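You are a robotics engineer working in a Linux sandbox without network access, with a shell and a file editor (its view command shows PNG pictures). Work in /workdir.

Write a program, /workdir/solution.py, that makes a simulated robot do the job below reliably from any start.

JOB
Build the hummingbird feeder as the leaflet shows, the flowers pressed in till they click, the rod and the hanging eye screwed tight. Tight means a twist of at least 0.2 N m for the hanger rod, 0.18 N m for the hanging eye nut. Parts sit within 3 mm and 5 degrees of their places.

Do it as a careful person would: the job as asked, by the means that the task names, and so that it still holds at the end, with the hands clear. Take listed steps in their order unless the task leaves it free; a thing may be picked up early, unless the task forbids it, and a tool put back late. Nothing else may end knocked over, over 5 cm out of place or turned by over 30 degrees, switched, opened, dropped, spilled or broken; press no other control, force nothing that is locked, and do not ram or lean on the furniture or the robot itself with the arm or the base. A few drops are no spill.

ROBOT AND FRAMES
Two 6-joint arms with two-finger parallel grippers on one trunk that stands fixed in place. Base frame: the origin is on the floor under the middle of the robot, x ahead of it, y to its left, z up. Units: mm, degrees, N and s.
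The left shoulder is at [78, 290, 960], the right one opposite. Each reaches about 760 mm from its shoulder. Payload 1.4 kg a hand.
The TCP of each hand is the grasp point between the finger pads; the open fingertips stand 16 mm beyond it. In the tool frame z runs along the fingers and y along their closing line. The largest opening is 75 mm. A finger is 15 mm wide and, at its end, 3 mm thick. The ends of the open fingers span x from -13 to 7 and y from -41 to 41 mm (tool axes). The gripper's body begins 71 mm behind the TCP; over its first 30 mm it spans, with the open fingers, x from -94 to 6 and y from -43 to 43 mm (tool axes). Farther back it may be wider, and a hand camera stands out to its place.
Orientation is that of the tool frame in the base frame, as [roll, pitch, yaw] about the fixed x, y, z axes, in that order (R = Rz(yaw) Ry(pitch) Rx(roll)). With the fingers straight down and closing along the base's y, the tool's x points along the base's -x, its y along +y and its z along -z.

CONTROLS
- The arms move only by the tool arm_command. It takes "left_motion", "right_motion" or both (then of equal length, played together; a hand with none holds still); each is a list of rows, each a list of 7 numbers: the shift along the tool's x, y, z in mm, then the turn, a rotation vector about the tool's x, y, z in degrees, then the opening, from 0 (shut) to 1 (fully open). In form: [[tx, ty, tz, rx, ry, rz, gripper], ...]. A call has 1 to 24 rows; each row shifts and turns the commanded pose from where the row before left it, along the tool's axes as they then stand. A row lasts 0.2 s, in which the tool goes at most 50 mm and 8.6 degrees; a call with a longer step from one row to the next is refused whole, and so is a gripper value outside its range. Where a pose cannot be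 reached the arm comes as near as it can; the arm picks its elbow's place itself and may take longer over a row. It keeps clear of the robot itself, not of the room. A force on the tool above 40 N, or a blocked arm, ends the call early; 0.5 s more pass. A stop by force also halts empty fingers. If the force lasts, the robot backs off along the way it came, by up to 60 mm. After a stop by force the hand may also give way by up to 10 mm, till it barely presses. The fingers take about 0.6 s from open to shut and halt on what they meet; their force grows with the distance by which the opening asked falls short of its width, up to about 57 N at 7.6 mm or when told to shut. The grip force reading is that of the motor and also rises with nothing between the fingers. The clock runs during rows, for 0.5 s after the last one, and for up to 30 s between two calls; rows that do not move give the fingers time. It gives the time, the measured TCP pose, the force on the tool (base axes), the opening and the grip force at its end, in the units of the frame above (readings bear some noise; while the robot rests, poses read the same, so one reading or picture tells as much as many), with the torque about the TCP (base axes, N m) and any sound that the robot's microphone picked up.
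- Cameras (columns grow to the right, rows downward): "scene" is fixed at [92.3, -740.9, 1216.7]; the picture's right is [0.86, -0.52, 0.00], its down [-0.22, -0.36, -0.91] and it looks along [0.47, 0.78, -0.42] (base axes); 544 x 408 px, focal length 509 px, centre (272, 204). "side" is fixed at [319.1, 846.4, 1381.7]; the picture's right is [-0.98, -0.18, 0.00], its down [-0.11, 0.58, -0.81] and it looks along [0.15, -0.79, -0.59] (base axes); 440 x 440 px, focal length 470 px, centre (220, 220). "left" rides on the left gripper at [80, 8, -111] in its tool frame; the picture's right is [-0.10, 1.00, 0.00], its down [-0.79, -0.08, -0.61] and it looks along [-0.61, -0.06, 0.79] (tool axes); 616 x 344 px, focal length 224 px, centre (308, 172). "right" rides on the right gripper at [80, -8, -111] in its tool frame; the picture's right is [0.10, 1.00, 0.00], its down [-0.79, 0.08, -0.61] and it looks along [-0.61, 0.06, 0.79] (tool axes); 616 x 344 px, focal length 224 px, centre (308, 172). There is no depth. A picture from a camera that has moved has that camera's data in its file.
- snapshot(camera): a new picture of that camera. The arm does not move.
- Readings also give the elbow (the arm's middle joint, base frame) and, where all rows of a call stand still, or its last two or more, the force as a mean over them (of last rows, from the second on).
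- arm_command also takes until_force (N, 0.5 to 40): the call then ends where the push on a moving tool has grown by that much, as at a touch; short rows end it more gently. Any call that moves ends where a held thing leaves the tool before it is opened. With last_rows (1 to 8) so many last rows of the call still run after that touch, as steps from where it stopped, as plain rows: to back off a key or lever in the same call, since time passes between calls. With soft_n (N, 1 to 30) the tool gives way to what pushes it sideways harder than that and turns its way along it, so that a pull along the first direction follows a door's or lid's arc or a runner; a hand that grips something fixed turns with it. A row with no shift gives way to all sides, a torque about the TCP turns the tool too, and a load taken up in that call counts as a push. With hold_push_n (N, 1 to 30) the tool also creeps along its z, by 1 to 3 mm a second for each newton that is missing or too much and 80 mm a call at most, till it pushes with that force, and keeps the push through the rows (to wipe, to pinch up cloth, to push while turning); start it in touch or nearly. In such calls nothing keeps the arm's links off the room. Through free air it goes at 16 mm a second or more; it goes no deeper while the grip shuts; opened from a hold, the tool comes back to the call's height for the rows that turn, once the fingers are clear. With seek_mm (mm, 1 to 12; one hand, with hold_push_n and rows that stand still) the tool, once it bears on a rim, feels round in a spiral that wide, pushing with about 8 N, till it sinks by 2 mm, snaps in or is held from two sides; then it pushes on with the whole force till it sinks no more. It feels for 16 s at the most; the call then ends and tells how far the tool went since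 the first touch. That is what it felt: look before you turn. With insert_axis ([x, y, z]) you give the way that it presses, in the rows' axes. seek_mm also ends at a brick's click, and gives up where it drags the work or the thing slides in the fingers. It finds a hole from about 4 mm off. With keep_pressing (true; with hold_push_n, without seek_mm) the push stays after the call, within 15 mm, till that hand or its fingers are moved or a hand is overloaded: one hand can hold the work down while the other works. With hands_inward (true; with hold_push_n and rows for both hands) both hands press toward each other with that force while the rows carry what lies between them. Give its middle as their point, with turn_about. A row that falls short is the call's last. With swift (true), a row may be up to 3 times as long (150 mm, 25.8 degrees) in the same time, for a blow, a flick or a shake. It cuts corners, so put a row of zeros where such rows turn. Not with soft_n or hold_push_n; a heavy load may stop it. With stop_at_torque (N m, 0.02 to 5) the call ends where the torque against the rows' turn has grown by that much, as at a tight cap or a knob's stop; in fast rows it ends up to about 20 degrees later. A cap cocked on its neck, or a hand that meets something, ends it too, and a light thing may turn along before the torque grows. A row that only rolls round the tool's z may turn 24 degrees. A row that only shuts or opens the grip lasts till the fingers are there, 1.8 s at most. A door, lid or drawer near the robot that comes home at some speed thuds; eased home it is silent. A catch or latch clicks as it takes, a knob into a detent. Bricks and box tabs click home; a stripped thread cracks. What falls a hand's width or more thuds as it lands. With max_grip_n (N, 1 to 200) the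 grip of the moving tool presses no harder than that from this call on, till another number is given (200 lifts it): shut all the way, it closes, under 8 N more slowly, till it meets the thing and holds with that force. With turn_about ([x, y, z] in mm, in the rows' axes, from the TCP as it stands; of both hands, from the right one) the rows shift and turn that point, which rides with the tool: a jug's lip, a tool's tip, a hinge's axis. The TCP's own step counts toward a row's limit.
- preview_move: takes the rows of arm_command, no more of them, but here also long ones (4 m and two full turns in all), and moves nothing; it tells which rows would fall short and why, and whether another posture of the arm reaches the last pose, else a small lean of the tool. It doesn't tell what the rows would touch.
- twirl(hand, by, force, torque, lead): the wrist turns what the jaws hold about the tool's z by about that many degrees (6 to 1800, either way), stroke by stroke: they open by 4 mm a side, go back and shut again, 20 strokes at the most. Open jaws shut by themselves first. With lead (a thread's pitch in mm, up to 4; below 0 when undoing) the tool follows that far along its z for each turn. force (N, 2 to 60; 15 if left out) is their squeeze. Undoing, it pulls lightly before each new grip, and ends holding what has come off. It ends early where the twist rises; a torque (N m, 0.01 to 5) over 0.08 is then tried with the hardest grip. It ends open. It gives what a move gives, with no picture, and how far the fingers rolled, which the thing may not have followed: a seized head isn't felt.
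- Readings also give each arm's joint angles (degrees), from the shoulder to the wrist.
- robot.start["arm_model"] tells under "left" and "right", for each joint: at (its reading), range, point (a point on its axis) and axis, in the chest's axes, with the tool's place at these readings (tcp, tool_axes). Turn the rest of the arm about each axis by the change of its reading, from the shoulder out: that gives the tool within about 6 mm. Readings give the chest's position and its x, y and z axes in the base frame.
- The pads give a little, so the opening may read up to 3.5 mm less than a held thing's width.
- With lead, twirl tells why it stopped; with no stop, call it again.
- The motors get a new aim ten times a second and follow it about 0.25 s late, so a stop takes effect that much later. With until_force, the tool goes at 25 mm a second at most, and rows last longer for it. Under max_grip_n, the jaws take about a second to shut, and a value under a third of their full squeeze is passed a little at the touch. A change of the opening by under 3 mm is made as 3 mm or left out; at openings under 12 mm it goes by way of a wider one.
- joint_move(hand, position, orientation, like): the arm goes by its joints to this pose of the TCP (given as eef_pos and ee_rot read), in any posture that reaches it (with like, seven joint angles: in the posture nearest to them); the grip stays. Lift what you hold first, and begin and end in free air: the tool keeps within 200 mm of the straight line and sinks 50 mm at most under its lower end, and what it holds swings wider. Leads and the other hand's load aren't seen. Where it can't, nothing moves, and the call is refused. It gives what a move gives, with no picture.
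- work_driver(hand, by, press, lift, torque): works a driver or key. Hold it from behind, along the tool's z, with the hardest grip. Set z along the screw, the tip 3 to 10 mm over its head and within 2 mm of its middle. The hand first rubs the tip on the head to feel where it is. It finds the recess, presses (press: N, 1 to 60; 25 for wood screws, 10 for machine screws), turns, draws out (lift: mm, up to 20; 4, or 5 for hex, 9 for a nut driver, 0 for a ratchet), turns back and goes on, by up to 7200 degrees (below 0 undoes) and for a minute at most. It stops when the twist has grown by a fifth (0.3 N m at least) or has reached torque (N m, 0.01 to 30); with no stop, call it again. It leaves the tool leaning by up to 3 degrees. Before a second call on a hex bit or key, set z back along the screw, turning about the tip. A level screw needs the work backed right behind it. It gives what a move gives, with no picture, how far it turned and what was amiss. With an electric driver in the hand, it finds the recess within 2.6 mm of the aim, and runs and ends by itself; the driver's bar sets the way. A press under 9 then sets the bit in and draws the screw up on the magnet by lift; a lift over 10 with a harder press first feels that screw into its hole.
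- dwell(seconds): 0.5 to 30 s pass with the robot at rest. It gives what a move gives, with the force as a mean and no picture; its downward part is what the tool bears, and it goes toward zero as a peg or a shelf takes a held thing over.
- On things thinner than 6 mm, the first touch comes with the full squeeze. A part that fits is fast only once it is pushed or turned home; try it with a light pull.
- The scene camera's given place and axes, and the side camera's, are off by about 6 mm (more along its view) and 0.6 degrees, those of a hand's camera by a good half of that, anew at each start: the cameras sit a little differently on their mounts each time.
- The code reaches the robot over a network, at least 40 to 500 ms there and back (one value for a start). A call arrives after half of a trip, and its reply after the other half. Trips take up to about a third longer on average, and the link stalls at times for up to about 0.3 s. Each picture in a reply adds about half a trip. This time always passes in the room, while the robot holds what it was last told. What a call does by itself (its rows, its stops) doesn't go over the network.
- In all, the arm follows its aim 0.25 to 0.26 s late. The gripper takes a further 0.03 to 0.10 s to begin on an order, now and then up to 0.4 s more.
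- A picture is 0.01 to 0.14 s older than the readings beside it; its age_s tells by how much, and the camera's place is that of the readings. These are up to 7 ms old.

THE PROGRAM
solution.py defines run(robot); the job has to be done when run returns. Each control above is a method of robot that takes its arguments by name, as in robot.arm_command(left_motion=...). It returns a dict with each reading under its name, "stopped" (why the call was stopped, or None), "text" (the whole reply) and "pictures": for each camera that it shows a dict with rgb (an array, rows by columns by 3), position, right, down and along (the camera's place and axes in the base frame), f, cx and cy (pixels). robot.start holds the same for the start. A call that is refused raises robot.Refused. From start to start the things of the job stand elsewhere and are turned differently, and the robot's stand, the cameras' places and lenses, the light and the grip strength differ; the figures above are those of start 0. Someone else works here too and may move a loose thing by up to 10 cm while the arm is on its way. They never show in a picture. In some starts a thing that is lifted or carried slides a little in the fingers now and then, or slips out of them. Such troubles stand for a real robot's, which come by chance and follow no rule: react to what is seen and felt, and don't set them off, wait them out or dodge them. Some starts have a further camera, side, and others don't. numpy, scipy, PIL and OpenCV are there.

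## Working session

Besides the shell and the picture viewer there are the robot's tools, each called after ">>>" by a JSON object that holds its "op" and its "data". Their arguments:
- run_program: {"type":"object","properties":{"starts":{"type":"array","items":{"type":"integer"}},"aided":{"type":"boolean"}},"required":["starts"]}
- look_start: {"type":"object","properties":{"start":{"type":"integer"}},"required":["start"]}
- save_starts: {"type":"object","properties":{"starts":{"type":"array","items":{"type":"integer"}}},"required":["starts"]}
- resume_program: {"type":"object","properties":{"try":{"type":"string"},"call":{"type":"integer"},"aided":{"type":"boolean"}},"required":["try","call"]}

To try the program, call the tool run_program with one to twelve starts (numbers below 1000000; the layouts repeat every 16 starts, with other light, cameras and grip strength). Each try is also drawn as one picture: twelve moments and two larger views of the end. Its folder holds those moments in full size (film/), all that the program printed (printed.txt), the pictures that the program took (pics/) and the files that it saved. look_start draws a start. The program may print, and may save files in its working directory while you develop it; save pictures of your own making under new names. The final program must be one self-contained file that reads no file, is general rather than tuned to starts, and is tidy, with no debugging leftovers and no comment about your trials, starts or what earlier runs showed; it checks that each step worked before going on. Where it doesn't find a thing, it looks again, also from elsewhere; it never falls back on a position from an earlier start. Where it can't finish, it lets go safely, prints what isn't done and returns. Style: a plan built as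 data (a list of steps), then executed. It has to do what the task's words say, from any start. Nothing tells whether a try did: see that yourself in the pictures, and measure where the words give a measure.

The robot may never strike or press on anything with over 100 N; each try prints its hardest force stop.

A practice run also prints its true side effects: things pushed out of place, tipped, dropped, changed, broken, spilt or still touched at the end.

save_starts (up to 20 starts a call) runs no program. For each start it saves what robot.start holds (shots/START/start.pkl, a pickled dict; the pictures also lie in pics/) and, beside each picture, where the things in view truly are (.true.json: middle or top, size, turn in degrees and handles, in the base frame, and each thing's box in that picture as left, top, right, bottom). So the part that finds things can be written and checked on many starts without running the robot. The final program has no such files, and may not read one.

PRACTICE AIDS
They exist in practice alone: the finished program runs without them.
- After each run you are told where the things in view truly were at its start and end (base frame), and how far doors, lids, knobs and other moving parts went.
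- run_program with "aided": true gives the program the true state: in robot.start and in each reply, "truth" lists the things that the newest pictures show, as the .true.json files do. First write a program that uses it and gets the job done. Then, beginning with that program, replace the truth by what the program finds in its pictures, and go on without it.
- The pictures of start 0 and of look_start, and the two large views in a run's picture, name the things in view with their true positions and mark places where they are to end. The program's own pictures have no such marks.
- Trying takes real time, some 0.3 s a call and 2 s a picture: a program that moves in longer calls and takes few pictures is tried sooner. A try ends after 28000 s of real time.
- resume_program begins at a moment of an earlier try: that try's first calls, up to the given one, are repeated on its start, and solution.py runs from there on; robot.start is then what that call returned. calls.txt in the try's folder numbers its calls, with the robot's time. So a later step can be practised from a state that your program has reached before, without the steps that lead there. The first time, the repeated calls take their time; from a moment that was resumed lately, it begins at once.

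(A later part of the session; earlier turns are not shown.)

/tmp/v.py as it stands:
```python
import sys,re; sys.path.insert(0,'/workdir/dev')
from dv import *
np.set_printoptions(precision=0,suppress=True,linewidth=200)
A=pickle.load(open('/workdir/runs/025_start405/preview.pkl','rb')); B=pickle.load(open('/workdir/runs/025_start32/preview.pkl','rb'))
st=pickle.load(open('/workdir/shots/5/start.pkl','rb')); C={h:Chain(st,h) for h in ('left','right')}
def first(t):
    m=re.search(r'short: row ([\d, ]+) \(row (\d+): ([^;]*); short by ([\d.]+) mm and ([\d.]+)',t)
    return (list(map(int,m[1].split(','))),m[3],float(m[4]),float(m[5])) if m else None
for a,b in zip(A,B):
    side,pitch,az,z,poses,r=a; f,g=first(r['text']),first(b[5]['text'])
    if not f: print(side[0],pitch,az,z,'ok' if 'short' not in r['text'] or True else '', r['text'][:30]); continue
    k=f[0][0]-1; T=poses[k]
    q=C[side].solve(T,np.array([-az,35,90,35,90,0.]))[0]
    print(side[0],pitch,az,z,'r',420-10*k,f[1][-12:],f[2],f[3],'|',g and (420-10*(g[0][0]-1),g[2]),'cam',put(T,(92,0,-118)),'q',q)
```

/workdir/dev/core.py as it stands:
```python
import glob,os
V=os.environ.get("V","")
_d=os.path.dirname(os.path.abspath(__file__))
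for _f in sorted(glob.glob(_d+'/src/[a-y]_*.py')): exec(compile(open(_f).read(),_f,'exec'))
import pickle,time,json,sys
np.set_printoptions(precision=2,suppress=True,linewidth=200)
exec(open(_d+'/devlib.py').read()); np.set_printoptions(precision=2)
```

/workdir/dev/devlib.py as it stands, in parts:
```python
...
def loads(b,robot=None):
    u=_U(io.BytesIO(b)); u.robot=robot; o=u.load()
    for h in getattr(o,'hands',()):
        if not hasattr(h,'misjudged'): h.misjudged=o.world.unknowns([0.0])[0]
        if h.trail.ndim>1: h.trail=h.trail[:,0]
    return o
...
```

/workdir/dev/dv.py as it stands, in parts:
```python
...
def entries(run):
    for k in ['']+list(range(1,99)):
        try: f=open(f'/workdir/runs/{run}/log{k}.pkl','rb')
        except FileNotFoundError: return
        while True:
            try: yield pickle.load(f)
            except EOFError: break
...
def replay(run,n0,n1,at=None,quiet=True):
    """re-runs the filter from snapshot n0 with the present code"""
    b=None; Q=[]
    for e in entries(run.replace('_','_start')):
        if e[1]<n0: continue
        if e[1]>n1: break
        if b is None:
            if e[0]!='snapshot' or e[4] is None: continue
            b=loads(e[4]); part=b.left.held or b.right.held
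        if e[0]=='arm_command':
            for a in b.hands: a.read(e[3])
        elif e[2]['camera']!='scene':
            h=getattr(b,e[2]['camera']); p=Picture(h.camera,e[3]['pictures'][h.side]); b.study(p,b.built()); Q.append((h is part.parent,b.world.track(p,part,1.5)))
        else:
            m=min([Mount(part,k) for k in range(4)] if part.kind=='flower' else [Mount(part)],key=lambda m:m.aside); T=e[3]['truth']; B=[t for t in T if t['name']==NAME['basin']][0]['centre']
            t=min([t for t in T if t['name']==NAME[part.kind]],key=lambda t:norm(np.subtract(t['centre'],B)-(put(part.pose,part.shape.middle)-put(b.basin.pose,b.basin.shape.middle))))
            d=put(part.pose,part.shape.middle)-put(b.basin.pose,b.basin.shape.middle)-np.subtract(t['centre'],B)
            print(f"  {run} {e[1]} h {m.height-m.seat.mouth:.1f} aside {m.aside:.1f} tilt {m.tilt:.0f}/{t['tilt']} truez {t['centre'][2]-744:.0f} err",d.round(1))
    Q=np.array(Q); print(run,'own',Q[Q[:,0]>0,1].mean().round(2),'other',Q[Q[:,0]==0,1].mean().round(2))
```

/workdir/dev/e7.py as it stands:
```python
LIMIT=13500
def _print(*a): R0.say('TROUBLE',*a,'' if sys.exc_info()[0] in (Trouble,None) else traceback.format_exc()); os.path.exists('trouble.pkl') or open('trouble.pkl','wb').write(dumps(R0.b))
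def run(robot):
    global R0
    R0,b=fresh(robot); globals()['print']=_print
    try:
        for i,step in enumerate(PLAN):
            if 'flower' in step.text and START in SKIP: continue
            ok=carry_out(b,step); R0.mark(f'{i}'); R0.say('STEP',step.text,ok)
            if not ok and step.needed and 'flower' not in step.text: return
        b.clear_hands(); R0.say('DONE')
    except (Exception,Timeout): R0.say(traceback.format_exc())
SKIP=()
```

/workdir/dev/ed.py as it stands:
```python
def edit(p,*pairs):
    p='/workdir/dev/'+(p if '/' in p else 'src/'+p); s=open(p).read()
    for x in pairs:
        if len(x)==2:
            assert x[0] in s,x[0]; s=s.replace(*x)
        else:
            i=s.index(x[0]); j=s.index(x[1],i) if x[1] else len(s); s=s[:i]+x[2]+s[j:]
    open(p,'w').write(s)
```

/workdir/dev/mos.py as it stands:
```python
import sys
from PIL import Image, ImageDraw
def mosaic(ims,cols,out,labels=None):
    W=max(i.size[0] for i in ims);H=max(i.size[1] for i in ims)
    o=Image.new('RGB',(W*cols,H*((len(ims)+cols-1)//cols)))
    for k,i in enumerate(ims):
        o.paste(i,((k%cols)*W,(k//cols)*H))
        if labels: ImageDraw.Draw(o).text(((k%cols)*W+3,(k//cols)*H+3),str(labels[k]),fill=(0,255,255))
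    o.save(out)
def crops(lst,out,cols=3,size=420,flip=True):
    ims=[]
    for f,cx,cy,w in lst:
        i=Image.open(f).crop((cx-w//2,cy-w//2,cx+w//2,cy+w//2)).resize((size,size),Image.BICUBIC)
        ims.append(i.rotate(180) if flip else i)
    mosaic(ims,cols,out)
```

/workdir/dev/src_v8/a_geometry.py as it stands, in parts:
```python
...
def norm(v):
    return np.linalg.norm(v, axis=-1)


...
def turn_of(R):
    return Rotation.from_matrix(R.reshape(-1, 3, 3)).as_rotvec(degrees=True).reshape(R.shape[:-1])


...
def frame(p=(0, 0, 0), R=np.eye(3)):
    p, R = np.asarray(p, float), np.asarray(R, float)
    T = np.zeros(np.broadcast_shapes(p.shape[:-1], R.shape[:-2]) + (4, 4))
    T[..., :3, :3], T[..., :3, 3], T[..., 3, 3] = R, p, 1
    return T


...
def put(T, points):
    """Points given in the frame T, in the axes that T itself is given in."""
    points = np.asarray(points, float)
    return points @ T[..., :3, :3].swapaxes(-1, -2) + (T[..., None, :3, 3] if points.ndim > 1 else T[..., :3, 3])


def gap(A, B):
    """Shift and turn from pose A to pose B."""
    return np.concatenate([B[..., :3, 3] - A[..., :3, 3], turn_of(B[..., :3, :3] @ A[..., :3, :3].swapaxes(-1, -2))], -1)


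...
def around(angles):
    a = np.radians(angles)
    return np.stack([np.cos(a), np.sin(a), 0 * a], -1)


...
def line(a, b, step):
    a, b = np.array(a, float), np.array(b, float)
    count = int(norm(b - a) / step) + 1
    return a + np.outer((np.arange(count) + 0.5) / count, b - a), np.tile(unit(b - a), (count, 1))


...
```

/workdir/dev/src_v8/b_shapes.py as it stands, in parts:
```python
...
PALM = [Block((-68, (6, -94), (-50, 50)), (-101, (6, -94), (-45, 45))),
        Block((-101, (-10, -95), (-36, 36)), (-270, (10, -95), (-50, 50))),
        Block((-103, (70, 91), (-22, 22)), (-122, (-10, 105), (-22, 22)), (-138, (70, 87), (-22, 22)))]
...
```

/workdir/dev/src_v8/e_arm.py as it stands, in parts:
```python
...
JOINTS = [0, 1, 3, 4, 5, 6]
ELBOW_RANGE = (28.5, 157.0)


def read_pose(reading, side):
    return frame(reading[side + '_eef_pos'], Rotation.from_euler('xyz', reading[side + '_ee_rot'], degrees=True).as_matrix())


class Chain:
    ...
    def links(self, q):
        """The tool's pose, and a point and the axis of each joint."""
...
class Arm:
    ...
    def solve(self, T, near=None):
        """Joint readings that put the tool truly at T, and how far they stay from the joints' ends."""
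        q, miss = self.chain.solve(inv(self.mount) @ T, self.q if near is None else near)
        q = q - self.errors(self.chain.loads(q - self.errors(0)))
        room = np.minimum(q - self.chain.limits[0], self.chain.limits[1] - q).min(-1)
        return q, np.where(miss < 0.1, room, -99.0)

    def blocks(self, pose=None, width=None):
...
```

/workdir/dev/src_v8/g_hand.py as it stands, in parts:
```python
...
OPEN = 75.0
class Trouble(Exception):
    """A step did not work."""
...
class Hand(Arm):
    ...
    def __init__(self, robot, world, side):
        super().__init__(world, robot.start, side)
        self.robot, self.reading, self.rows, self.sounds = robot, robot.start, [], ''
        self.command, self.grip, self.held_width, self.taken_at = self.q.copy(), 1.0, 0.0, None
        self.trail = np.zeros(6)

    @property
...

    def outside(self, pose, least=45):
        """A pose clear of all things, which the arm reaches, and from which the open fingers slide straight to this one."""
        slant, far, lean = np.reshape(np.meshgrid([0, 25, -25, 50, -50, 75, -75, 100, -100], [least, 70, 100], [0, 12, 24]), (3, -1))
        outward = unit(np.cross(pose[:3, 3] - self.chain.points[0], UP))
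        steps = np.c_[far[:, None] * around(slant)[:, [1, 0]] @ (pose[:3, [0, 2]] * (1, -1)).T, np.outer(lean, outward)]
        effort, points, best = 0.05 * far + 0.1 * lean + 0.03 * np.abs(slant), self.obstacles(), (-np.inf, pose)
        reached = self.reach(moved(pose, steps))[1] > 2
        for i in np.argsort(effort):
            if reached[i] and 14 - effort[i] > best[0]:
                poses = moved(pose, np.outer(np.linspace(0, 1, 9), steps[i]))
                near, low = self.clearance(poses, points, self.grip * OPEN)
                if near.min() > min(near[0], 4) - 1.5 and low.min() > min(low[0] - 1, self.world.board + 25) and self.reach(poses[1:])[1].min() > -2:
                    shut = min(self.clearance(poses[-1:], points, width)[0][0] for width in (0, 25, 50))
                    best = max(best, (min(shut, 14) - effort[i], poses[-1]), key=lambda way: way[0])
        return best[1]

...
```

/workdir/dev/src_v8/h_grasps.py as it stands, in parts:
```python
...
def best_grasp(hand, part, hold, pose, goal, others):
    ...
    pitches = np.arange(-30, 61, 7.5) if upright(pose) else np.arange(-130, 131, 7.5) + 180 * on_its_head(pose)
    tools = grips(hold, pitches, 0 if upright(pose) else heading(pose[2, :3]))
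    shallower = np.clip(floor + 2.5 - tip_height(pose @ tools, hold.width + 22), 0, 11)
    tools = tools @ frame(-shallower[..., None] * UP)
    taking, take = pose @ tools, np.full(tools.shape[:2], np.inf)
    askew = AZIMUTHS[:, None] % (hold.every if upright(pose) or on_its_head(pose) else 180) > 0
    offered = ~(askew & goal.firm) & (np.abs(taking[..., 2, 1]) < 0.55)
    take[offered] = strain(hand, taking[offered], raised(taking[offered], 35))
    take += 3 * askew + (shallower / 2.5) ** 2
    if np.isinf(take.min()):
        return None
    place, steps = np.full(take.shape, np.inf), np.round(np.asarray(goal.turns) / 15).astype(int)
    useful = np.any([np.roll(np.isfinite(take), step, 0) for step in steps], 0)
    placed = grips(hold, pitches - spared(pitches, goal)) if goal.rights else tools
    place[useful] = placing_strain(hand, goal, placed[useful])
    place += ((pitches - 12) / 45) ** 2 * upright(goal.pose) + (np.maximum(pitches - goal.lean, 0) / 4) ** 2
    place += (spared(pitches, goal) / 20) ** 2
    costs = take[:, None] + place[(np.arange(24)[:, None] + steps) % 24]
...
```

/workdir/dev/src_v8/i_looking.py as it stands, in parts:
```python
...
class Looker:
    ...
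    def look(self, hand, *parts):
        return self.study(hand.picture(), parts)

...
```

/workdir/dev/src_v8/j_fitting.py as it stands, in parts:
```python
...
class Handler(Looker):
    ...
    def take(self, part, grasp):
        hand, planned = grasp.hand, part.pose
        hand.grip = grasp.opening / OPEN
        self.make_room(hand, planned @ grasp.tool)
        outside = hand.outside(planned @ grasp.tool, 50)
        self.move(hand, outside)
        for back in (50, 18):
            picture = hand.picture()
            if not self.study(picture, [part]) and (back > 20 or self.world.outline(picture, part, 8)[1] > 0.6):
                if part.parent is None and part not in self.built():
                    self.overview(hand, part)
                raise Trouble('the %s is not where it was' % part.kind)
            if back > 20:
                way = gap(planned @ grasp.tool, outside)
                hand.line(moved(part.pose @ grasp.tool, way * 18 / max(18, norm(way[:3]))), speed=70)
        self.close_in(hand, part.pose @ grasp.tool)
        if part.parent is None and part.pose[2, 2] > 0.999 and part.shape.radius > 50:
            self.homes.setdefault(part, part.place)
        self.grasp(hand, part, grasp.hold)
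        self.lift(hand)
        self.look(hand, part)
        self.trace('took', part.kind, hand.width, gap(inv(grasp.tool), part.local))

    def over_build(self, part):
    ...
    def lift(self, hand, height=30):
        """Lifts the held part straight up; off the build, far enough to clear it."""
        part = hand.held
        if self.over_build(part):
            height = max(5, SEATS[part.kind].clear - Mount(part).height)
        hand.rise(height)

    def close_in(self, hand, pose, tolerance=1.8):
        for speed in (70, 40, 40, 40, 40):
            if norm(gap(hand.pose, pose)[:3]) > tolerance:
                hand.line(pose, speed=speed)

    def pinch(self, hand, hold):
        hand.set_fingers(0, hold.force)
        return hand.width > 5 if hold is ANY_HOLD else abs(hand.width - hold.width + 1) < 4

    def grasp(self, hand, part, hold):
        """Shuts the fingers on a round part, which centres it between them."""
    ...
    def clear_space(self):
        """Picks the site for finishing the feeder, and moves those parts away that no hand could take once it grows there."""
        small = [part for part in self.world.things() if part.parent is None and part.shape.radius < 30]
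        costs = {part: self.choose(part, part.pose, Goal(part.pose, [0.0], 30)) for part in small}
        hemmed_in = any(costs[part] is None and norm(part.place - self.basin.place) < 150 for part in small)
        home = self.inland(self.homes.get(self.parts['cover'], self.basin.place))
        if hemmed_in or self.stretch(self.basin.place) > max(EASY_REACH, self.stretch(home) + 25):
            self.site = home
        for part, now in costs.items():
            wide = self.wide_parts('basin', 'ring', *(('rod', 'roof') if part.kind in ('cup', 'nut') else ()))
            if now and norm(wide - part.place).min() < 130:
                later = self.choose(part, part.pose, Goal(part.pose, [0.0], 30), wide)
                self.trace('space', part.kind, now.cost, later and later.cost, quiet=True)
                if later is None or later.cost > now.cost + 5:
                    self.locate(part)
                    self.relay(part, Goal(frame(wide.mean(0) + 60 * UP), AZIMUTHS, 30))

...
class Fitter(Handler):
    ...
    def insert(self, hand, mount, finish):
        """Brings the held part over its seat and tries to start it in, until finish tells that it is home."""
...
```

```bash
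cd /workdir/dev; cat >> /tmp/v.py <<'E'
print()
pts=PALM[2].corners; print(pts)
X=[]
for a in A:
    side,pitch,az,z,poses,r=a; f=first(r['text'])
    if f and 'body' in f[1]:
        k=f[0][0]-1; T=frame(f[2]*around(az))@poses[k]; P=put(T,pts); X.append((P[:,0].min(),put(T,(92,0,-118))[0],min(put(T,b.corners)[:,0].min() for b in PALM[:2])))
X=np.array(X); print(np.sort(X[:,0])); print(np.sort(X[:,1]))
E
python3 /tmp/v.py | tail -22
cat > /tmp/w.py <<'E'
import sys,re,os; sys.path.insert(0,'/workdir/dev')
from dv import *
out=[]
for run in sorted(os.path.basename(r) for r in glob.glob('/workdir/runs/02[12]_*')):
    m=(999,)
    for e in entries(run):
        if e[0]=='arm_command':
            for s in ('left','right'):
                p=put(read_pose(e[3],s),(92,0,-118))
                if p[2]<1000: m=min(m,(round(p[0]),round(p[1]),round(p[2]),e[1]))
    out.append((run[-3:],m))
print(out)
E
python3 /tmp/w.py
```

```text
r 60 0 800 r 280 he shoulder) 10.0 0.0 | (280, 9.0) cam [ 192. -300.  779.] q [  0.  15. 169. -73.  90.   0.]
r 60 16 755 r 300 he shoulder) 12.0 1.0 | (300, 12.0) cam [ 206. -258.  734.] q [ 16.  44. 169. -95.  90.   0.]
r 60 16 800 r 280 he shoulder) 10.0 0.0 | (280, 9.0) cam [ 187. -264.  779.] q [ 16.  15. 169. -73.  90.   0.]
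r 60 50 755 r 300 he shoulder) 12.0 1.0 | (310, 5.0) cam [ 157. -184.  734.] q [ 50.  44. 169. -95.  90.   0.]
r 60 50 800 r 320 robot's body 6.0 0.0 | (320, 6.0) cam [ 170. -168.  779.] q [ 50.  19. 168. -68.  90.   0.]

[[  70.  -22. -103.]
 [  70.   22. -103.]
 [  91.  -22. -103.]
 [  91.   22. -103.]
 [ -10.  -22. -122.]
 [ -10.   22. -122.]
 [ 105.  -22. -122.]
 [ 105.   22. -122.]
 [  70.  -22. -138.]
 [  70.   22. -138.]
 [  87.  -22. -138.]
 [  87.   22. -138.]]
[105. 115. 115. 124. 131. 131. 138. 141. 144. 144. 144. 144. 145. 146. 146. 146. 146. 146. 147. 148. 148. 148. 149. 149. 149. 150. 151. 151. 151. 151. 156. 157. 157. 157. 157. 157. 158. 158. 158.
 158. 159. 159. 159. 159. 160. 160. 160. 160. 161. 161. 162. 163. 163. 163. 163. 163. 164. 164. 164.]
[130. 139. 139. 150. 156. 156. 163. 164. 167. 169. 169. 170. 170. 170. 171. 172. 172. 172. 172. 172. 172. 173. 173. 173. 173. 173. 174. 174. 174. 175. 175. 175. 175. 175. 175. 176. 176. 176. 176.
 176. 176. 176. 176. 176. 176. 177. 177. 177. 177. 179. 181. 181. 181. 181. 184. 184. 184. 185. 186.]
[('200', (193, 89, 935, 281)), ('201', (249, 470, 966, 226)), ('202', (264, 437, 932, 163)), ('203', (216, 267, 934, 70)), ('204', (234, 506, 928, 142)), ('205', (223, 449, 970, 181)), ('206', (231, -197, 938, 45)), ('207', (225, 534, 968, 212)), ('208', (180, 313, 952, 295)), ('209', (196, 382, 923, 214)), ('210', (287, -28, 934, 47)), ('211', (240, 435, 973, 200)), ('304', (269, 113, 958, 132)), ('305', (197, 62, 832, 110)), ('306', (213, 14, 842, 404)), ('307', (180, 210, 861, 99)), ('308', (183, 226, 954, 503)), ('312', (166, -15, 987, 715)), ('313', (255, 257, 966, 98)), ('314', (210, 250, 879, 89)), ('316', (223, 138, 860, 189)), ('317', (244, 218, 926, 55)), ('324', (214, -125, 892, 201)), ('328', (192, -8, 847, 423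))]
```

```bash
cd /workdir/dev; cat mc.py; cat fs.py; grep -h "space flower\|space nut\|space cup\|space rod" ../runs/02[012]_*/log.txt | awk '{print $4,$5,$6,$7}' | sort | uniq | awk '{printf "%s; ", $0}'
```

```text
"""planner Monte Carlo: mc.py kind count [seed]; a part is displaced by up to 100 mm from where a real run had it just before its fetch"""
from dv import *
import os,time
from multiprocessing import Pool
CK={'cover':'1','ring':'3','flower':'7','rod':'9','roof':'11','cup':'12','nut':'13'}
def scene(kind,seed):
    rng=np.random.default_rng(seed); runs=sorted(glob.glob('/workdir/runs/01[89]_start*/ck_%s.pkl'%CK[kind])); f=runs[seed%len(runs)]
    b=loads(pickle.load(open(f,'rb'))[1]); b.attempt=0; s=int(f.split('start')[1].split('/')[0])
    part=[p for p in b.parts.values() if p.kind==kind and not p.fitted]; part=part[rng.integers(len(part))]
    if not part.known or part.parent: return None
    B=[t for t in truth(s) if 'board' in t['name']]; bx,by=(B[0]['centre'][:2] if B else (520,100))
    others=b.left.obstacles(skip=[part],arms=False); others=others[others[:,2]<b.world.board+70]; p0=part.place
    for _ in range(200):
        st=STANCES[kind][rng.integers(len(STANCES[kind]))]; xy=p0[:2]+rng.uniform(20,100)*around(rng.uniform(0,360))[:2]
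        T=frame((*xy,b.world.board+st.lift),rot(rng.uniform(0,360)*UP)@rot((st.tilt,0,0))); c=put(T,part.shape.cloud)
        if bx-190<xy[0]<bx+200 and abs(xy[1]-by)<450 and norm(others[:,None,:2]-c[None,::2,:2]).min()>12: break
    else: return None
    part.put_at(T); return b,part,st,s
def one(a):
    kind,seed=a; r=scene(kind,seed)
    if r is None: return None
    b,part,st,s=r; log=[]; t0=time.process_time(); K=type(b); p0=part.place; h0=heading(part.pose[:3,2])
    K.locate=lambda s,p:None
    def take(s,p,g): s.g=g; log.append(f'{g.hand.side[0]}{g.cost:.0f}')
    def set_down(s,h,goal): part.put_at(goal.pose@spin(s.g.turn))
    K.take,K.set_down=take,set_down
    if hasattr(K,'drag'):
        def drag(s,hand,p,pose,shift): log.append('DRAG'); p.put_at(frame(shift)@p.pose)
        K.drag=drag
    mounts=[Mount(part,k) for k in b.free_ports] if kind=='flower' else [Mount(part)]; ok=False
    for k in range(2):
        try: b.fetch(part,mounts); ok=True; break
        except Trouble: log.append('!')
    return ok,f"{seed}(L{s%16}) t{st.tilt} ({p0[0]:.0f},{p0[1]:.0f}) h{h0:.0f} r{b.stretch(p0):.0f} {' '.join(log)} {time.process_time()-t0:.0f}s",b.g.cost if ok else 0,len(log),time.process_time()-t0
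def show1(a):
    o=one(a)
    if o: open('/tmp/mc.log','a').write(f'{a[0]} {o[0]} {o[1]}\n')
    return o
if __name__=='__main__':
    for kind in sys.argv[1].split(','):
        with Pool(2) as P: O=[o for o in P.imap_unordered(show1,[(kind,i) for i in (range(int(sys.argv[2])) if len(sys.argv)<4 else map(int,sys.argv[3].split(',')))],1) if o]
        print(kind,len(O),'failed',sum(not o[0] for o in O),'awkward',sum(o[2]>12 for o in O),'takes',np.bincount([o[3] for o in O if o[0]]),'cpu',np.mean([o[4] for o in O]).round(1))
        for o in O:
            if not o[0] or o[2]>12 or len(sys.argv)>3: print('   ','ok' if o[0] else 'FAIL',o[1])
import sys,re
for n in sys.argv[1:]:
    o=[]; L=open(f'/tmp/fake/start{n}/log.txt').read().replace('np.float64','')
    for l in L.split('\n'):
        l=re.sub(r'^\[[0-9 ]*\] *','',l); w=l.split()
        if not w: continue
        f=lambda s:re.findall(r'-?[0-9.]+',s)
        if w[0]=='fetch':
            m=re.search(r"\('(.).*?, \(?([0-9.]+)\)?, (-?\d+)",l); o.append(f"{w[1][:3]}:{m[1]}{m[3]}°/{m[2]}" if m else w[1][:3]+':None')
        elif w[0]=='relay': p=f(l[l.index('['):]); o.append(f"→{w[2][0]}({float(p[0]):.0f},{float(p[1]):.0f}{'' if w[-1]=='True' else ',lying'})")
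        elif w[0]=='carry': o.append(f'CARRY {w[1][0]}{float(w[3]):.0f}°')
        elif w[0]=='stroke': o.append(f'[{w[1][0]}{float(w[2]):.0f}° span {float(w[3])-float(w[4]):.0f}]')
        elif w[0]=='leg' and not o[-1].startswith('max'): o.append(f'max{float(w[-1]):.0f}N')
        elif w[0]=='TROUBLE': o.append('!!'+l[18:])
        elif w[0]=='move' and float(w[-1])<-4: o.append(f'spare{w[-1]}')
        elif 'Error' in l: o.append(l)
    print(n,' '.join(o),re.findall(r'\[\d+ (\d+)\]',L)[-1]+'s')
space cup 0.07 0.07; space cup 0.08 0.84; space cup 0.08 0.85; space cup 0.08 1.25; space cup 0.11 0.3; space cup 0.6 0.6; space cup 1.44 None; space cup 1.79 8.03; space cup 1.93 7.29; space cup 2.66 3.34; space cup 2.66 3.35; space cup 2.66 3.67; space cup 2.85 2.85; space cup 2.86 2.85; space flower 0.03 0.03; space flower 0.06 0.28; space flower 0.07 0.63; space flower 0.07 0.65; space flower 0.08 0.08; space flower 0.08 0.11; space flower 0.08 0.22; space flower 0.08 0.32; space flower 0.08 0.7; space flower 0.08 0.9; space flower 0.08 0.98; space flower 0.09 3.34; space flower 0.1 0.1; space flower 0.11 0.11; space flower 0.11 0.33; space flower 0.12 0.12; space flower 0.13 0.13; space flower 0.14 0.14; space flower 0.14 1.05; space flower 0.15 0.15; space flower 0.15 0.37; space flower 0.16 0.2; space flower 0.16 0.41; space flower 0.16 0.55; space flower 0.16 1.04; space flower 0.17 0.17; space flower 0.18 0.18; space flower 0.18 1.04; space flower 0.18 2.87; space flower 0.18 5.58; space flower 0.24 0.24; space flower 0.38 0.38; space flower 0.49 5.33; space flower 0.49 5.46; space flower 0.63 0.63; space flower 0.69 0.69; space flower 0.88 0.93; space flower 0.89 0.9; space flower 0.94 2.13; space flower 0.95 2.09; space flower 1.09 1.5; space flower 1.12 1.15; space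 flower 1.26 1.26; space flower 1.28 1.28; space flower 1.39 1.39; space flower 1.63 1.63; space flower 1.68 1.68; space flower 1.68 1.7; space flower 1.69 1.69; space flower 1.69 2.95; space flower 1.72 1.72; space flower 1.73 1.73; space flower 1.77 1.77; space flower 1.78 1.78; space flower 1.79 1.79; space flower 1.8 1.8; space flower 1.84 1.68; space flower 1.96 1.96; space flower 160.01 160.01; space flower 160.84 162.75; space flower 161.02 161.02; space flower 161.08 210.28; space flower 161.17 161.17; space flower 161.26 161.26; space flower 165.34 165.34; space flower 210.67 210.67; space flower 211.39 211.39; space flower 3.28 3.73; space flower 3.55 3.55; space nut 0.42 6.87; space nut 0.42 7.38; space nut 0.48 8.08; space nut 0.64 0.86; space nut 0.71 1.56; space nut 3.31 3.31; 
```

```bash
cd /workdir/dev; (time python3 mc.py flower 120) 2>&1 | tail -30; cat > /tmp/e.py <<'E'
import sys; sys.path.insert(0,'/workdir/dev')
from ed import edit
edit('e_arm.py',
("""ELBOW_RANGE = (28.5, 157.0)
""","""ELBOW_RANGE = (28.5, 157.0)

# The robot keeps a hand's camera, whose outer end is this point of the tool, ahead of its own stand or above it.
CAMERA_END = (92.0, 0.0, -118.0)
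STAND_FRONT, STAND_TOP = 180.0, 900.0
"""),
("""and how far they stay from the joints' ends.\"\"\"""","""and how far they stay from the joints' ends and from the robot's stand.\"\"\""""),
("""        return q, np.where(miss < 0.1, room, -99.0)
""","""        end = put(self.chain.links(q)[0], CAMERA_END)
        room = np.minimum(room, np.maximum(end[..., 0] - STAND_FRONT, end[..., 2] - STAND_TOP))
        return q, np.where(miss < 0.1, room, -99.0)
"""))
edit('g_hand.py',
("""        self.trail = np.zeros(6)
""","""        self.trail, self.failed = np.zeros(6), []
"""),
("""    def outside(self, pose, least=45):
""","""    def failures(self, poses):
        \"\"\"How often this hand has tried in vain to take something at about each of the tool poses.\"\"\"
        return sum((norm(poses[..., :3, 3] - old[:3, 3]) < 30) & (norm(turn_of(poses[..., :3, :3] @ old[:3, :3].T)) < 20) for old in self.failed)

    def outside(self, pose, least=45):
"""))
edit('h_grasps.py',("""    take += 3 * askew + (shallower / 2.5) ** 2
""","""    take += 3 * askew + (shallower / 2.5) ** 2 + hand.failures(taking) ** 2
"""))
edit('j_fitting.py',
("""        hand, planned = grasp.hand, part.pose
        hand.grip = grasp.opening / OPEN
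""","""        \"\"\"Takes the part and lifts it. The grasp counts as failed until that is done.\"\"\"
        hand, planned = grasp.hand, part.pose
        hand.grip = grasp.opening / OPEN
        hand.failed.append(planned @ grasp.tool)
"""),
("""        self.lift(hand)
        self.look(hand, part)
""","""        self.lift(hand)
        hand.failed.pop()
        self.look(hand, part)
"""),
("later.cost > now.cost + 5","later.cost > now.cost + 3"))
edit('./devlib.py',("        if h.trail.ndim>1","        h.__dict__.setdefault('failed',[])\n        if h.trail.ndim>1"))
E
python3 /tmp/e.py; grep -n "def put" -A6 src/a_geometry.py;  (time python3 mc.py flower 120) 2>&1 | tail -30
```

```text
Still running in the background as job /tmp/bash_jobs.1000/38da6e1d9c64 (pid 5512).
```

```bash
cat /tmp/bash_jobs.1000/38da6e1d9c64/stdout; tail -5 /tmp/mc.log; wc -l /tmp/mc.log
```

```text
flower True 103(L11) t0 (635,194) h0 r584 l2 l1 1s
flower True 104(L12) t61 (630,217) h59 r576 l7 l8 l1 7s
flower True 105(L13) t61 (719,123) h92 r682 l9 r2 l1 10s
flower True 101(L8) t180 (645,126) h123 r611 l7 l11 50s
flower True 107(L15) t61 (577,147) h175 r539 l3 0s
313 /tmp/mc.log
```

```bash
sleep 200; cat /tmp/bash_jobs.1000/38da6e1d9c64/stdout
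```

```text
(no output)
```

```bash
tail -14 /tmp/mc.log; ps aux --sort=-%cpu | head -5 | cut -c1-150; tail -120 /tmp/mc.log | grep False
```

```text
flower True 111(L4) t0 (427,298) h0 r367 l2 1s
flower True 112(L5) t0 (575,227) h0 r521 l2 0s
flower True 113(L6) t0 (613,341) h0 r555 l2 0s
flower True 108(L0) t180 (696,264) h36 r637 l3 r5 l11 125s
flower True 114(L8) t180 (578,227) h163 r523 l7 l13 53s
flower True 116(L10) t0 (676,491) h0 r645 l4 l1 1s
flower True 117(L12) t61 (575,184) h51 r528 l13 l1 3s
flower True 115(L9) t180 (599,-59) h-154 r590 r8 l8 42s
flower True 119(L14) t0 (591,63) h0 r582 l2 l1 1s
flower True 118(L13) t180 (527,17) h-12 r546 r7 l10 52s
flower True 0(L0) t61 (427,8) h-84 r469 r3 l1 1s
flower True 2(L3) t0 (686,-30) h0 r682 r6 l1 3s
flower True 3(L6) t0 (529,218) h0 r476 l1 1s
flower True 1(L2) t61 (712,379) h-108 r656 l4 l4 11s
USER       PID %CPU %MEM    VSZ   RSS TTY      STAT START   TIME COMMAND
flower False 58(L14) t180 (723,67) h102 r702 ! ! 100s
```

```bash
sleep 420; cat /tmp/bash_jobs.1000/38da6e1d9c64/stdout; tail -3 /tmp/mc.log
```

```text
flower 120 failed 1 awkward 4 takes [ 0 27 74 18] cpu 23.1
    ok 15(L4) t180 (582,273) h-74 r523 l5 l126 32s
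    ok 17(L6) t180 (484,244) h43 r428 l0 r10 l127 197s
    FAIL 58(L14) t180 (723,67) h102 r702 ! ! 100s
    ok 77(L8) t180 (651,125) h-57 r616 l7 l12 48s
    ok 114(L8) t180 (578,227) h163 r523 l7 l13 53s

real	24m10.114s
user	46m22.553s
sys	0m3.459s
64:def put(T, points):
65-    """Points given in the frame T, in the axes that T itself is given in."""
66-    points = np.asarray(points, float)
67-    return points @ T[..., :3, :3].swapaxes(-1, -2) + (T[..., None, :3, 3] if points.ndim > 1 else T[..., :3, 3])
68-
69-
70-def gap(A, B):
flower True 90(L8) t61 (616,133) h-141 r580 l2 l5 31s
flower True 94(L13) t0 (529,-159) h0 r489 r1 l1 1s
flower True 95(L14) t61 (642,121) h-170 r609 l3 0s
```

```bash
tail -14 /tmp/bash_jobs.1000/38da6e1d9c64/stdout; cd /workdir/dev; python3 - <<'E'
from ed import edit
edit('j_fitting.py',("""                hand.line(pose, speed=speed)

""","""                hand.line(pose, speed=speed)
        if norm(gap(hand.pose, pose)[:3]) > 10:
            raise Trouble('the %s arm does not get there' % hand.side)

"""))
E
time KEYS='TROUBLE,Trace,Error' ./fk.sh e7.py 0 1 2 3 4 5 6 7 8 9 10 11 12 13 14 15; python3 fs.py 0 1 2 3 4 5 6 7 8 9 10 11 12 13 14 15
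```

```text
67-    return points @ T[..., :3, :3].swapaxes(-1, -2) + (T[..., None, :3, 3] if points.ndim > 1 else T[..., :3, 3])
68-
69-
70-def gap(A, B):
flower 120 failed 1 awkward 4 takes [ 0 27 74 18] cpu 24.1
    ok 15(L4) t180 (582,273) h-74 r523 l5 l126 34s
    ok 17(L6) t180 (484,244) h43 r428 l0 r10 l127 222s
    FAIL 58(L14) t180 (723,67) h102 r702 ! ! 101s
    ok 77(L8) t180 (651,125) h-57 r616 l7 l12 50s
    ok 114(L8) t180 (578,227) h163 r523 l7 l13 57s

real	25m25.196s
user	48m21.841s
sys	0m4.009s
; == 0 820s cpu 22; 
; == 1 784s cpu 24; 
; == 2 788s cpu 24; 
; == 3 862s cpu 25; 
; == 4 832s cpu 27; 
; == 5 789s cpu 22; 
; == 6 841s cpu 23; 
; == 7 809s cpu 21; 
; == 8 816s cpu 37; 
; == 9 884s cpu 23; 
; == 10 815s cpu 24; 
; == 11 824s cpu 27; 
; == 12 886s cpu 24; 
; == 13 857s cpu 23; 
; == 14 880s cpu 25; 
; == 15 865s cpu 24; 
0 cov:l30°/1.7 rin:r38°/5.5 CARRY l30° flo:l0°/1.2 flo:l0°/1.2 flo:l0°/1.3 flo:l30°/7.9 →l(537,51) flo:l15°/2.5 rod:None →r(537,51) rod:l23°/0.8 [l8° span 225] max37N roo:l23°/1.6 cup:l15°/0.3 nut:None →r(537,51) nut:l15°/2.6 [l8° span 225] max38N 820s
1 cov:l0°/0.1 rin:l8°/3.1 flo:l0°/1.2 flo:l8°/1.3 flo:l23°/2.3 flo:l30°/7.1 →l(394,491) flo:l0°/1.2 rod:l38°/19.1 →l(394,491) rod:l8°/0.1 [l0° span 225] max38N roo:l30°/2.3 cup:l30°/3.2 nut:None →r(391,68) nut:l8°/2.3 [l0° span 225] max39N 784s
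2 cov:l0°/0.1 rin:l38°/5.5 flo:l8°/1.4 flo:l8°/1.8 flo:l23°/3.0 flo:l30°/7.8 →l(446,448) flo:l0°/1.3 rod:l60°/97.3 →l(450,518) rod:l8°/0.3 [l8° span 225] max33N roo:l30°/2.3 cup:l15°/0.4 nut:None →l(450,481) nut:l15°/2.3 [l8° span 195] max36N 788s
3 cov:l8°/0.1 rin:r23°/3.8 CARRY l8° flo:l33°/3.9 flo:l8°/1.3 flo:l0°/1.3 flo:l53°/68.3 →r(475,98) flo:l0°/1.3 rod:None →r(444,80) rod:l8°/0.1 [l8° span 225] max38N roo:l38°/5.2 cup:None →r(451,77) cup:l15°/0.3 nut:None →r(444,80) nut:l15°/2.4 [l8° span 225] max39N 862s
4 cov:l0°/0.1 rin:l15°/3.1 flo:l0°/1.2 flo:l0°/1.3 flo:l0°/1.6 flo:l30°/7.4 →l(431,437) flo:l8°/1.3 rod:r53°/63.7 →l(448,507) rod:l15°/0.3 [l8° span 225] max32N roo:l30°/3.3 cup:l38°/12.5 →l(424,458) cup:l15°/0.4 nut:None →r(424,-72) nut:l15°/2.4 [l8° span 165] max35N 832s
5 cov:l0°/0.1 →l(392,457) rin:l23°/4.6 flo:l0°/1.2 flo:l0°/1.2 flo:l0°/1.5 flo:l23°/2.6 rod:l38°/18.6 →l(392,457) rod:l8°/0.1 [l8° span 225] max39N roo:l23°/1.5 cup:l15°/1.0 nut:None →l(397,494) nut:l8°/2.0 [l8° span 225] max41N 789s
6 cov:l23°/0.9 →l(586,310) rin:r38°/5.6 CARRY l22° flo:l8°/3.3 flo:l0°/1.3 flo:l0°/1.3 flo:l15°/3.7 rod:None →r(523,83) rod:l15°/0.5 [l0° span 225] max32N roo:l45°/15.3 cup:l15°/0.6 nut:None →r(527,47) nut:l15°/2.5 [l8° span 158] max35N 841s
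7 cov:l8°/0.1 rin:r23°/3.9 CARRY l8° flo:l0°/1.2 flo:l28°/3.9 flo:l23°/2.8 flo:l23°/5.8 rod:None →r(447,90) rod:l8°/0.1 [l8° span 225] max40N roo:l38°/5.2 cup:l30°/3.2 nut:None →r(447,90) nut:l15°/2.3 [l8° span 225] max41N 809s
8 cov:l0°/0.1 rin:r45°/9.3 flo:l0°/1.2 flo:l23°/2.6 flo:l15°/2.6 flo:l23°/2.8 rod:r53°/63.8 →l(467,507) rod:l15°/0.3 [l8° span 225] max32N roo:l38°/5.3 cup:l15°/2.7 nut:None →r(541,-89) nut:l38°/20.9 →l(467,433) nut:l15°/2.3 [l8° span 158] max35N 816s
9 cov:l8°/0.1 rin:r30°/5.0 CARRY l8° flo:l0°/1.2 flo:l0°/1.2 flo:l8°/1.4 flo:l53°/67.0 →r(455,91) flo:l0°/1.3 rod:None →r(455,91) rod:l8°/0.1 [l0° span 225] max36N roo:l45°/15.2 →l(476,-176) roo:l38°/5.5 cup:l15°/0.3 nut:None →r(455,91) nut:l15°/2.3 [l8° span 218] max38N 884s
10 cov:l0°/0.1 →l(429,512) →l(378,234) rin:l15°/3.3 flo:l23°/2.3 flo:l8°/1.3 flo:l23°/2.8 flo:l23°/4.3 rod:l53°/63.5 →l(451,565) rod:l15°/0.3 [l0° span 225] max33N roo:l30°/2.9 cup:l15°/0.3 nut:None →r(429,-72) nut:l15°/2.3 [l8° span 202] max35N 815s
11 cov:l8°/0.1 rin:r45°/9.5 flo:l8°/1.4 flo:l25°/3.4 flo:l23°/2.3 flo:l23°/5.3 rod:r53°/65.8 →l(478,445) rod:l15°/0.3 [l8° span 225] max31N roo:l23°/1.5 cup:l15°/0.5 nut:None →r(396,-260) nut:l45°/40.8 →l(456,408) nut:l15°/2.5 [l15° span 150] max30N 824s
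12 cov:l0°/0.1 →l(451,480) rin:l23°/3.7 flo:l23°/3.0 flo:l0°/1.2 flo:l15°/2.2 flo:l30°/7.4 →l(451,443) flo:l0°/1.9 rod:l53°/63.6 →l(451,443) rod:l8°/0.3 [l8° span 225] max33N roo:l53°/33.2 →l(459,-70) roo:l23°/1.5 cup:l38°/12.7 →l(425,-38) cup:l15°/0.3 nut:l15°/2.3 [l8° span 188] max35N 886s
13 cov:l8°/0.2 rin:r30°/4.9 CARRY l8° flo:l0°/1.2 flo:l23°/3.1 flo:l30°/8.2 →r(467,100) flo:l0°/1.3 flo:l38°/19.4 →l(467,100) flo:l0°/1.4 rod:None →r(467,100) rod:l8°/0.1 [l8° span 225] max40N roo:l30°/2.5 cup:l15°/0.3 nut:None →r(499,50) nut:l15°/2.3 [l8° span 225] max41N 857s
14 cov:l15°/0.4 rin:r15°/3.3 CARRY l15° flo:l0°/1.2 flo:l0°/1.2 flo:l30°/7.6 →l(440,4) flo:l8°/1.5 flo:l38°/19.7 →l(440,4) flo:l8°/1.5 rod:None →r(440,4) rod:l15°/0.3 [l8° span 225] max38N roo:l38°/6.3 cup:l38°/13.3 →r(446,-1) cup:l15°/0.3 nut:None →r(440,-38) nut:l15°/2.3 [l8° span 225] max40N 880s
15 cov:l8°/0.1 rin:l23°/4.0 flo:l15°/2.2 flo:l23°/2.6 flo:l30°/7.7 →l(452,468) flo:l0°/1.3 flo:l30°/8.0 →l(452,468) flo:l8°/1.4 rod:l53°/63.5 →l(452,468) rod:l15°/0.3 [l8° span 225] max30N roo:l38°/8.7 →l(452,505) roo:l23°/1.5 cup:l23°/1.3 nut:None →l(452,542) nut:l15°/2.9 [l22° span 150] max24N 865s
real	3m28.043s
user	6m31.782s
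sys	0m5.603s
```

```bash
cd /workdir/dev; ls; ls src; diff -r src src_v8 | head -120
```

```text
an1.py
an3.py
an4.py
cache
cal0.py
cal1.py
cal2.py
cal3.py
cal3r.py
cal4.py
cal5.py
core.py
devlib.py
dv.py
e1.py
e10.py
e11.py
e2.py
e3.py
e4.py
e5.py
e6.py
e7.py
e8.py
e9.py
ed.py
ep.py
ev.py
fake.py
fe.py
final.py
fing.py
fk.sh
fs.py
ft.py
fv.py
id.pkl
id1.py
id2.py
id3.py
jd.py
kin0.py
layouts.pkl
lg
m1.py
mc.py
mk.sh
mos.py
nutdata.py
nuts.py
nuttest.py
rp.py
show2.py
solution_v8.py
src
src_v2
src_v3
src_v3b
src_v3c
src_v4
src_v5
src_v5a
src_v6
src_v7
src_v8
t1.py
t2.py
t3.py
t4.py
t_a.py
v0.py
x1.py
x2.py
x3.py
x4.py
xlib.py
a_geometry.py
b_shapes.py
c_pictures.py
d_world.py
e_arm.py
f_finding.py
g_hand.py
h_grasps.py
i_looking.py
j_fitting.py
k_screwing.py
l_plan.py
diff -r src/e_arm.py src_v8/e_arm.py
8,11d7
< # The robot keeps a hand's camera, whose outer end is this point of the tool, ahead of its own stand or above it.
< CAMERA_END = (92.0, 0.0, -118.0)
< STAND_FRONT, STAND_TOP = 180.0, 900.0
< 
132c128
<         """Joint readings that put the tool truly at T, and how far they stay from the joints' ends and from the robot's stand."""
---
>         """Joint readings that put the tool truly at T, and how far they stay from the joints' ends."""
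136,137d131
<         end = put(self.chain.links(q)[0], CAMERA_END)
<         room = np.minimum(room, np.maximum(end[..., 0] - STAND_FRONT, end[..., 2] - STAND_TOP))
diff -r src/g_hand.py src_v8/g_hand.py
34c34
<         self.trail, self.failed = np.zeros(6), []
---
>         self.trail = np.zeros(6)
213,216d212
< 
<     def failures(self, poses):
<         """How often this hand has tried in vain to take something at about each of the tool poses."""
<         return sum((norm(poses[..., :3, 3] - old[:3, 3]) < 30) & (norm(turn_of(poses[..., :3, :3] @ old[:3, :3].T)) < 20) for old in self.failed)
diff -r src/h_grasps.py src_v8/h_grasps.py
101c101
<     take += 3 * askew + (shallower / 2.5) ** 2 + hand.failures(taking) ** 2
---
>     take += 3 * askew + (shallower / 2.5) ** 2
diff -r src/j_fitting.py src_v8/j_fitting.py
184d183
<         """Takes the part and lifts it. The grasp counts as failed until that is done."""
187d185
<         hand.failed.append(planned @ grasp.tool)
205d202
<         hand.failed.pop()
223,224d219
<         if norm(gap(hand.pose, pose)[:3]) > 10:
<             raise Trouble('the %s arm does not get there' % hand.side)
288c283
<                 if later is None or later.cost > now.cost + 3:
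---
>                 if later is None or later.cost > now.cost + 5:
```

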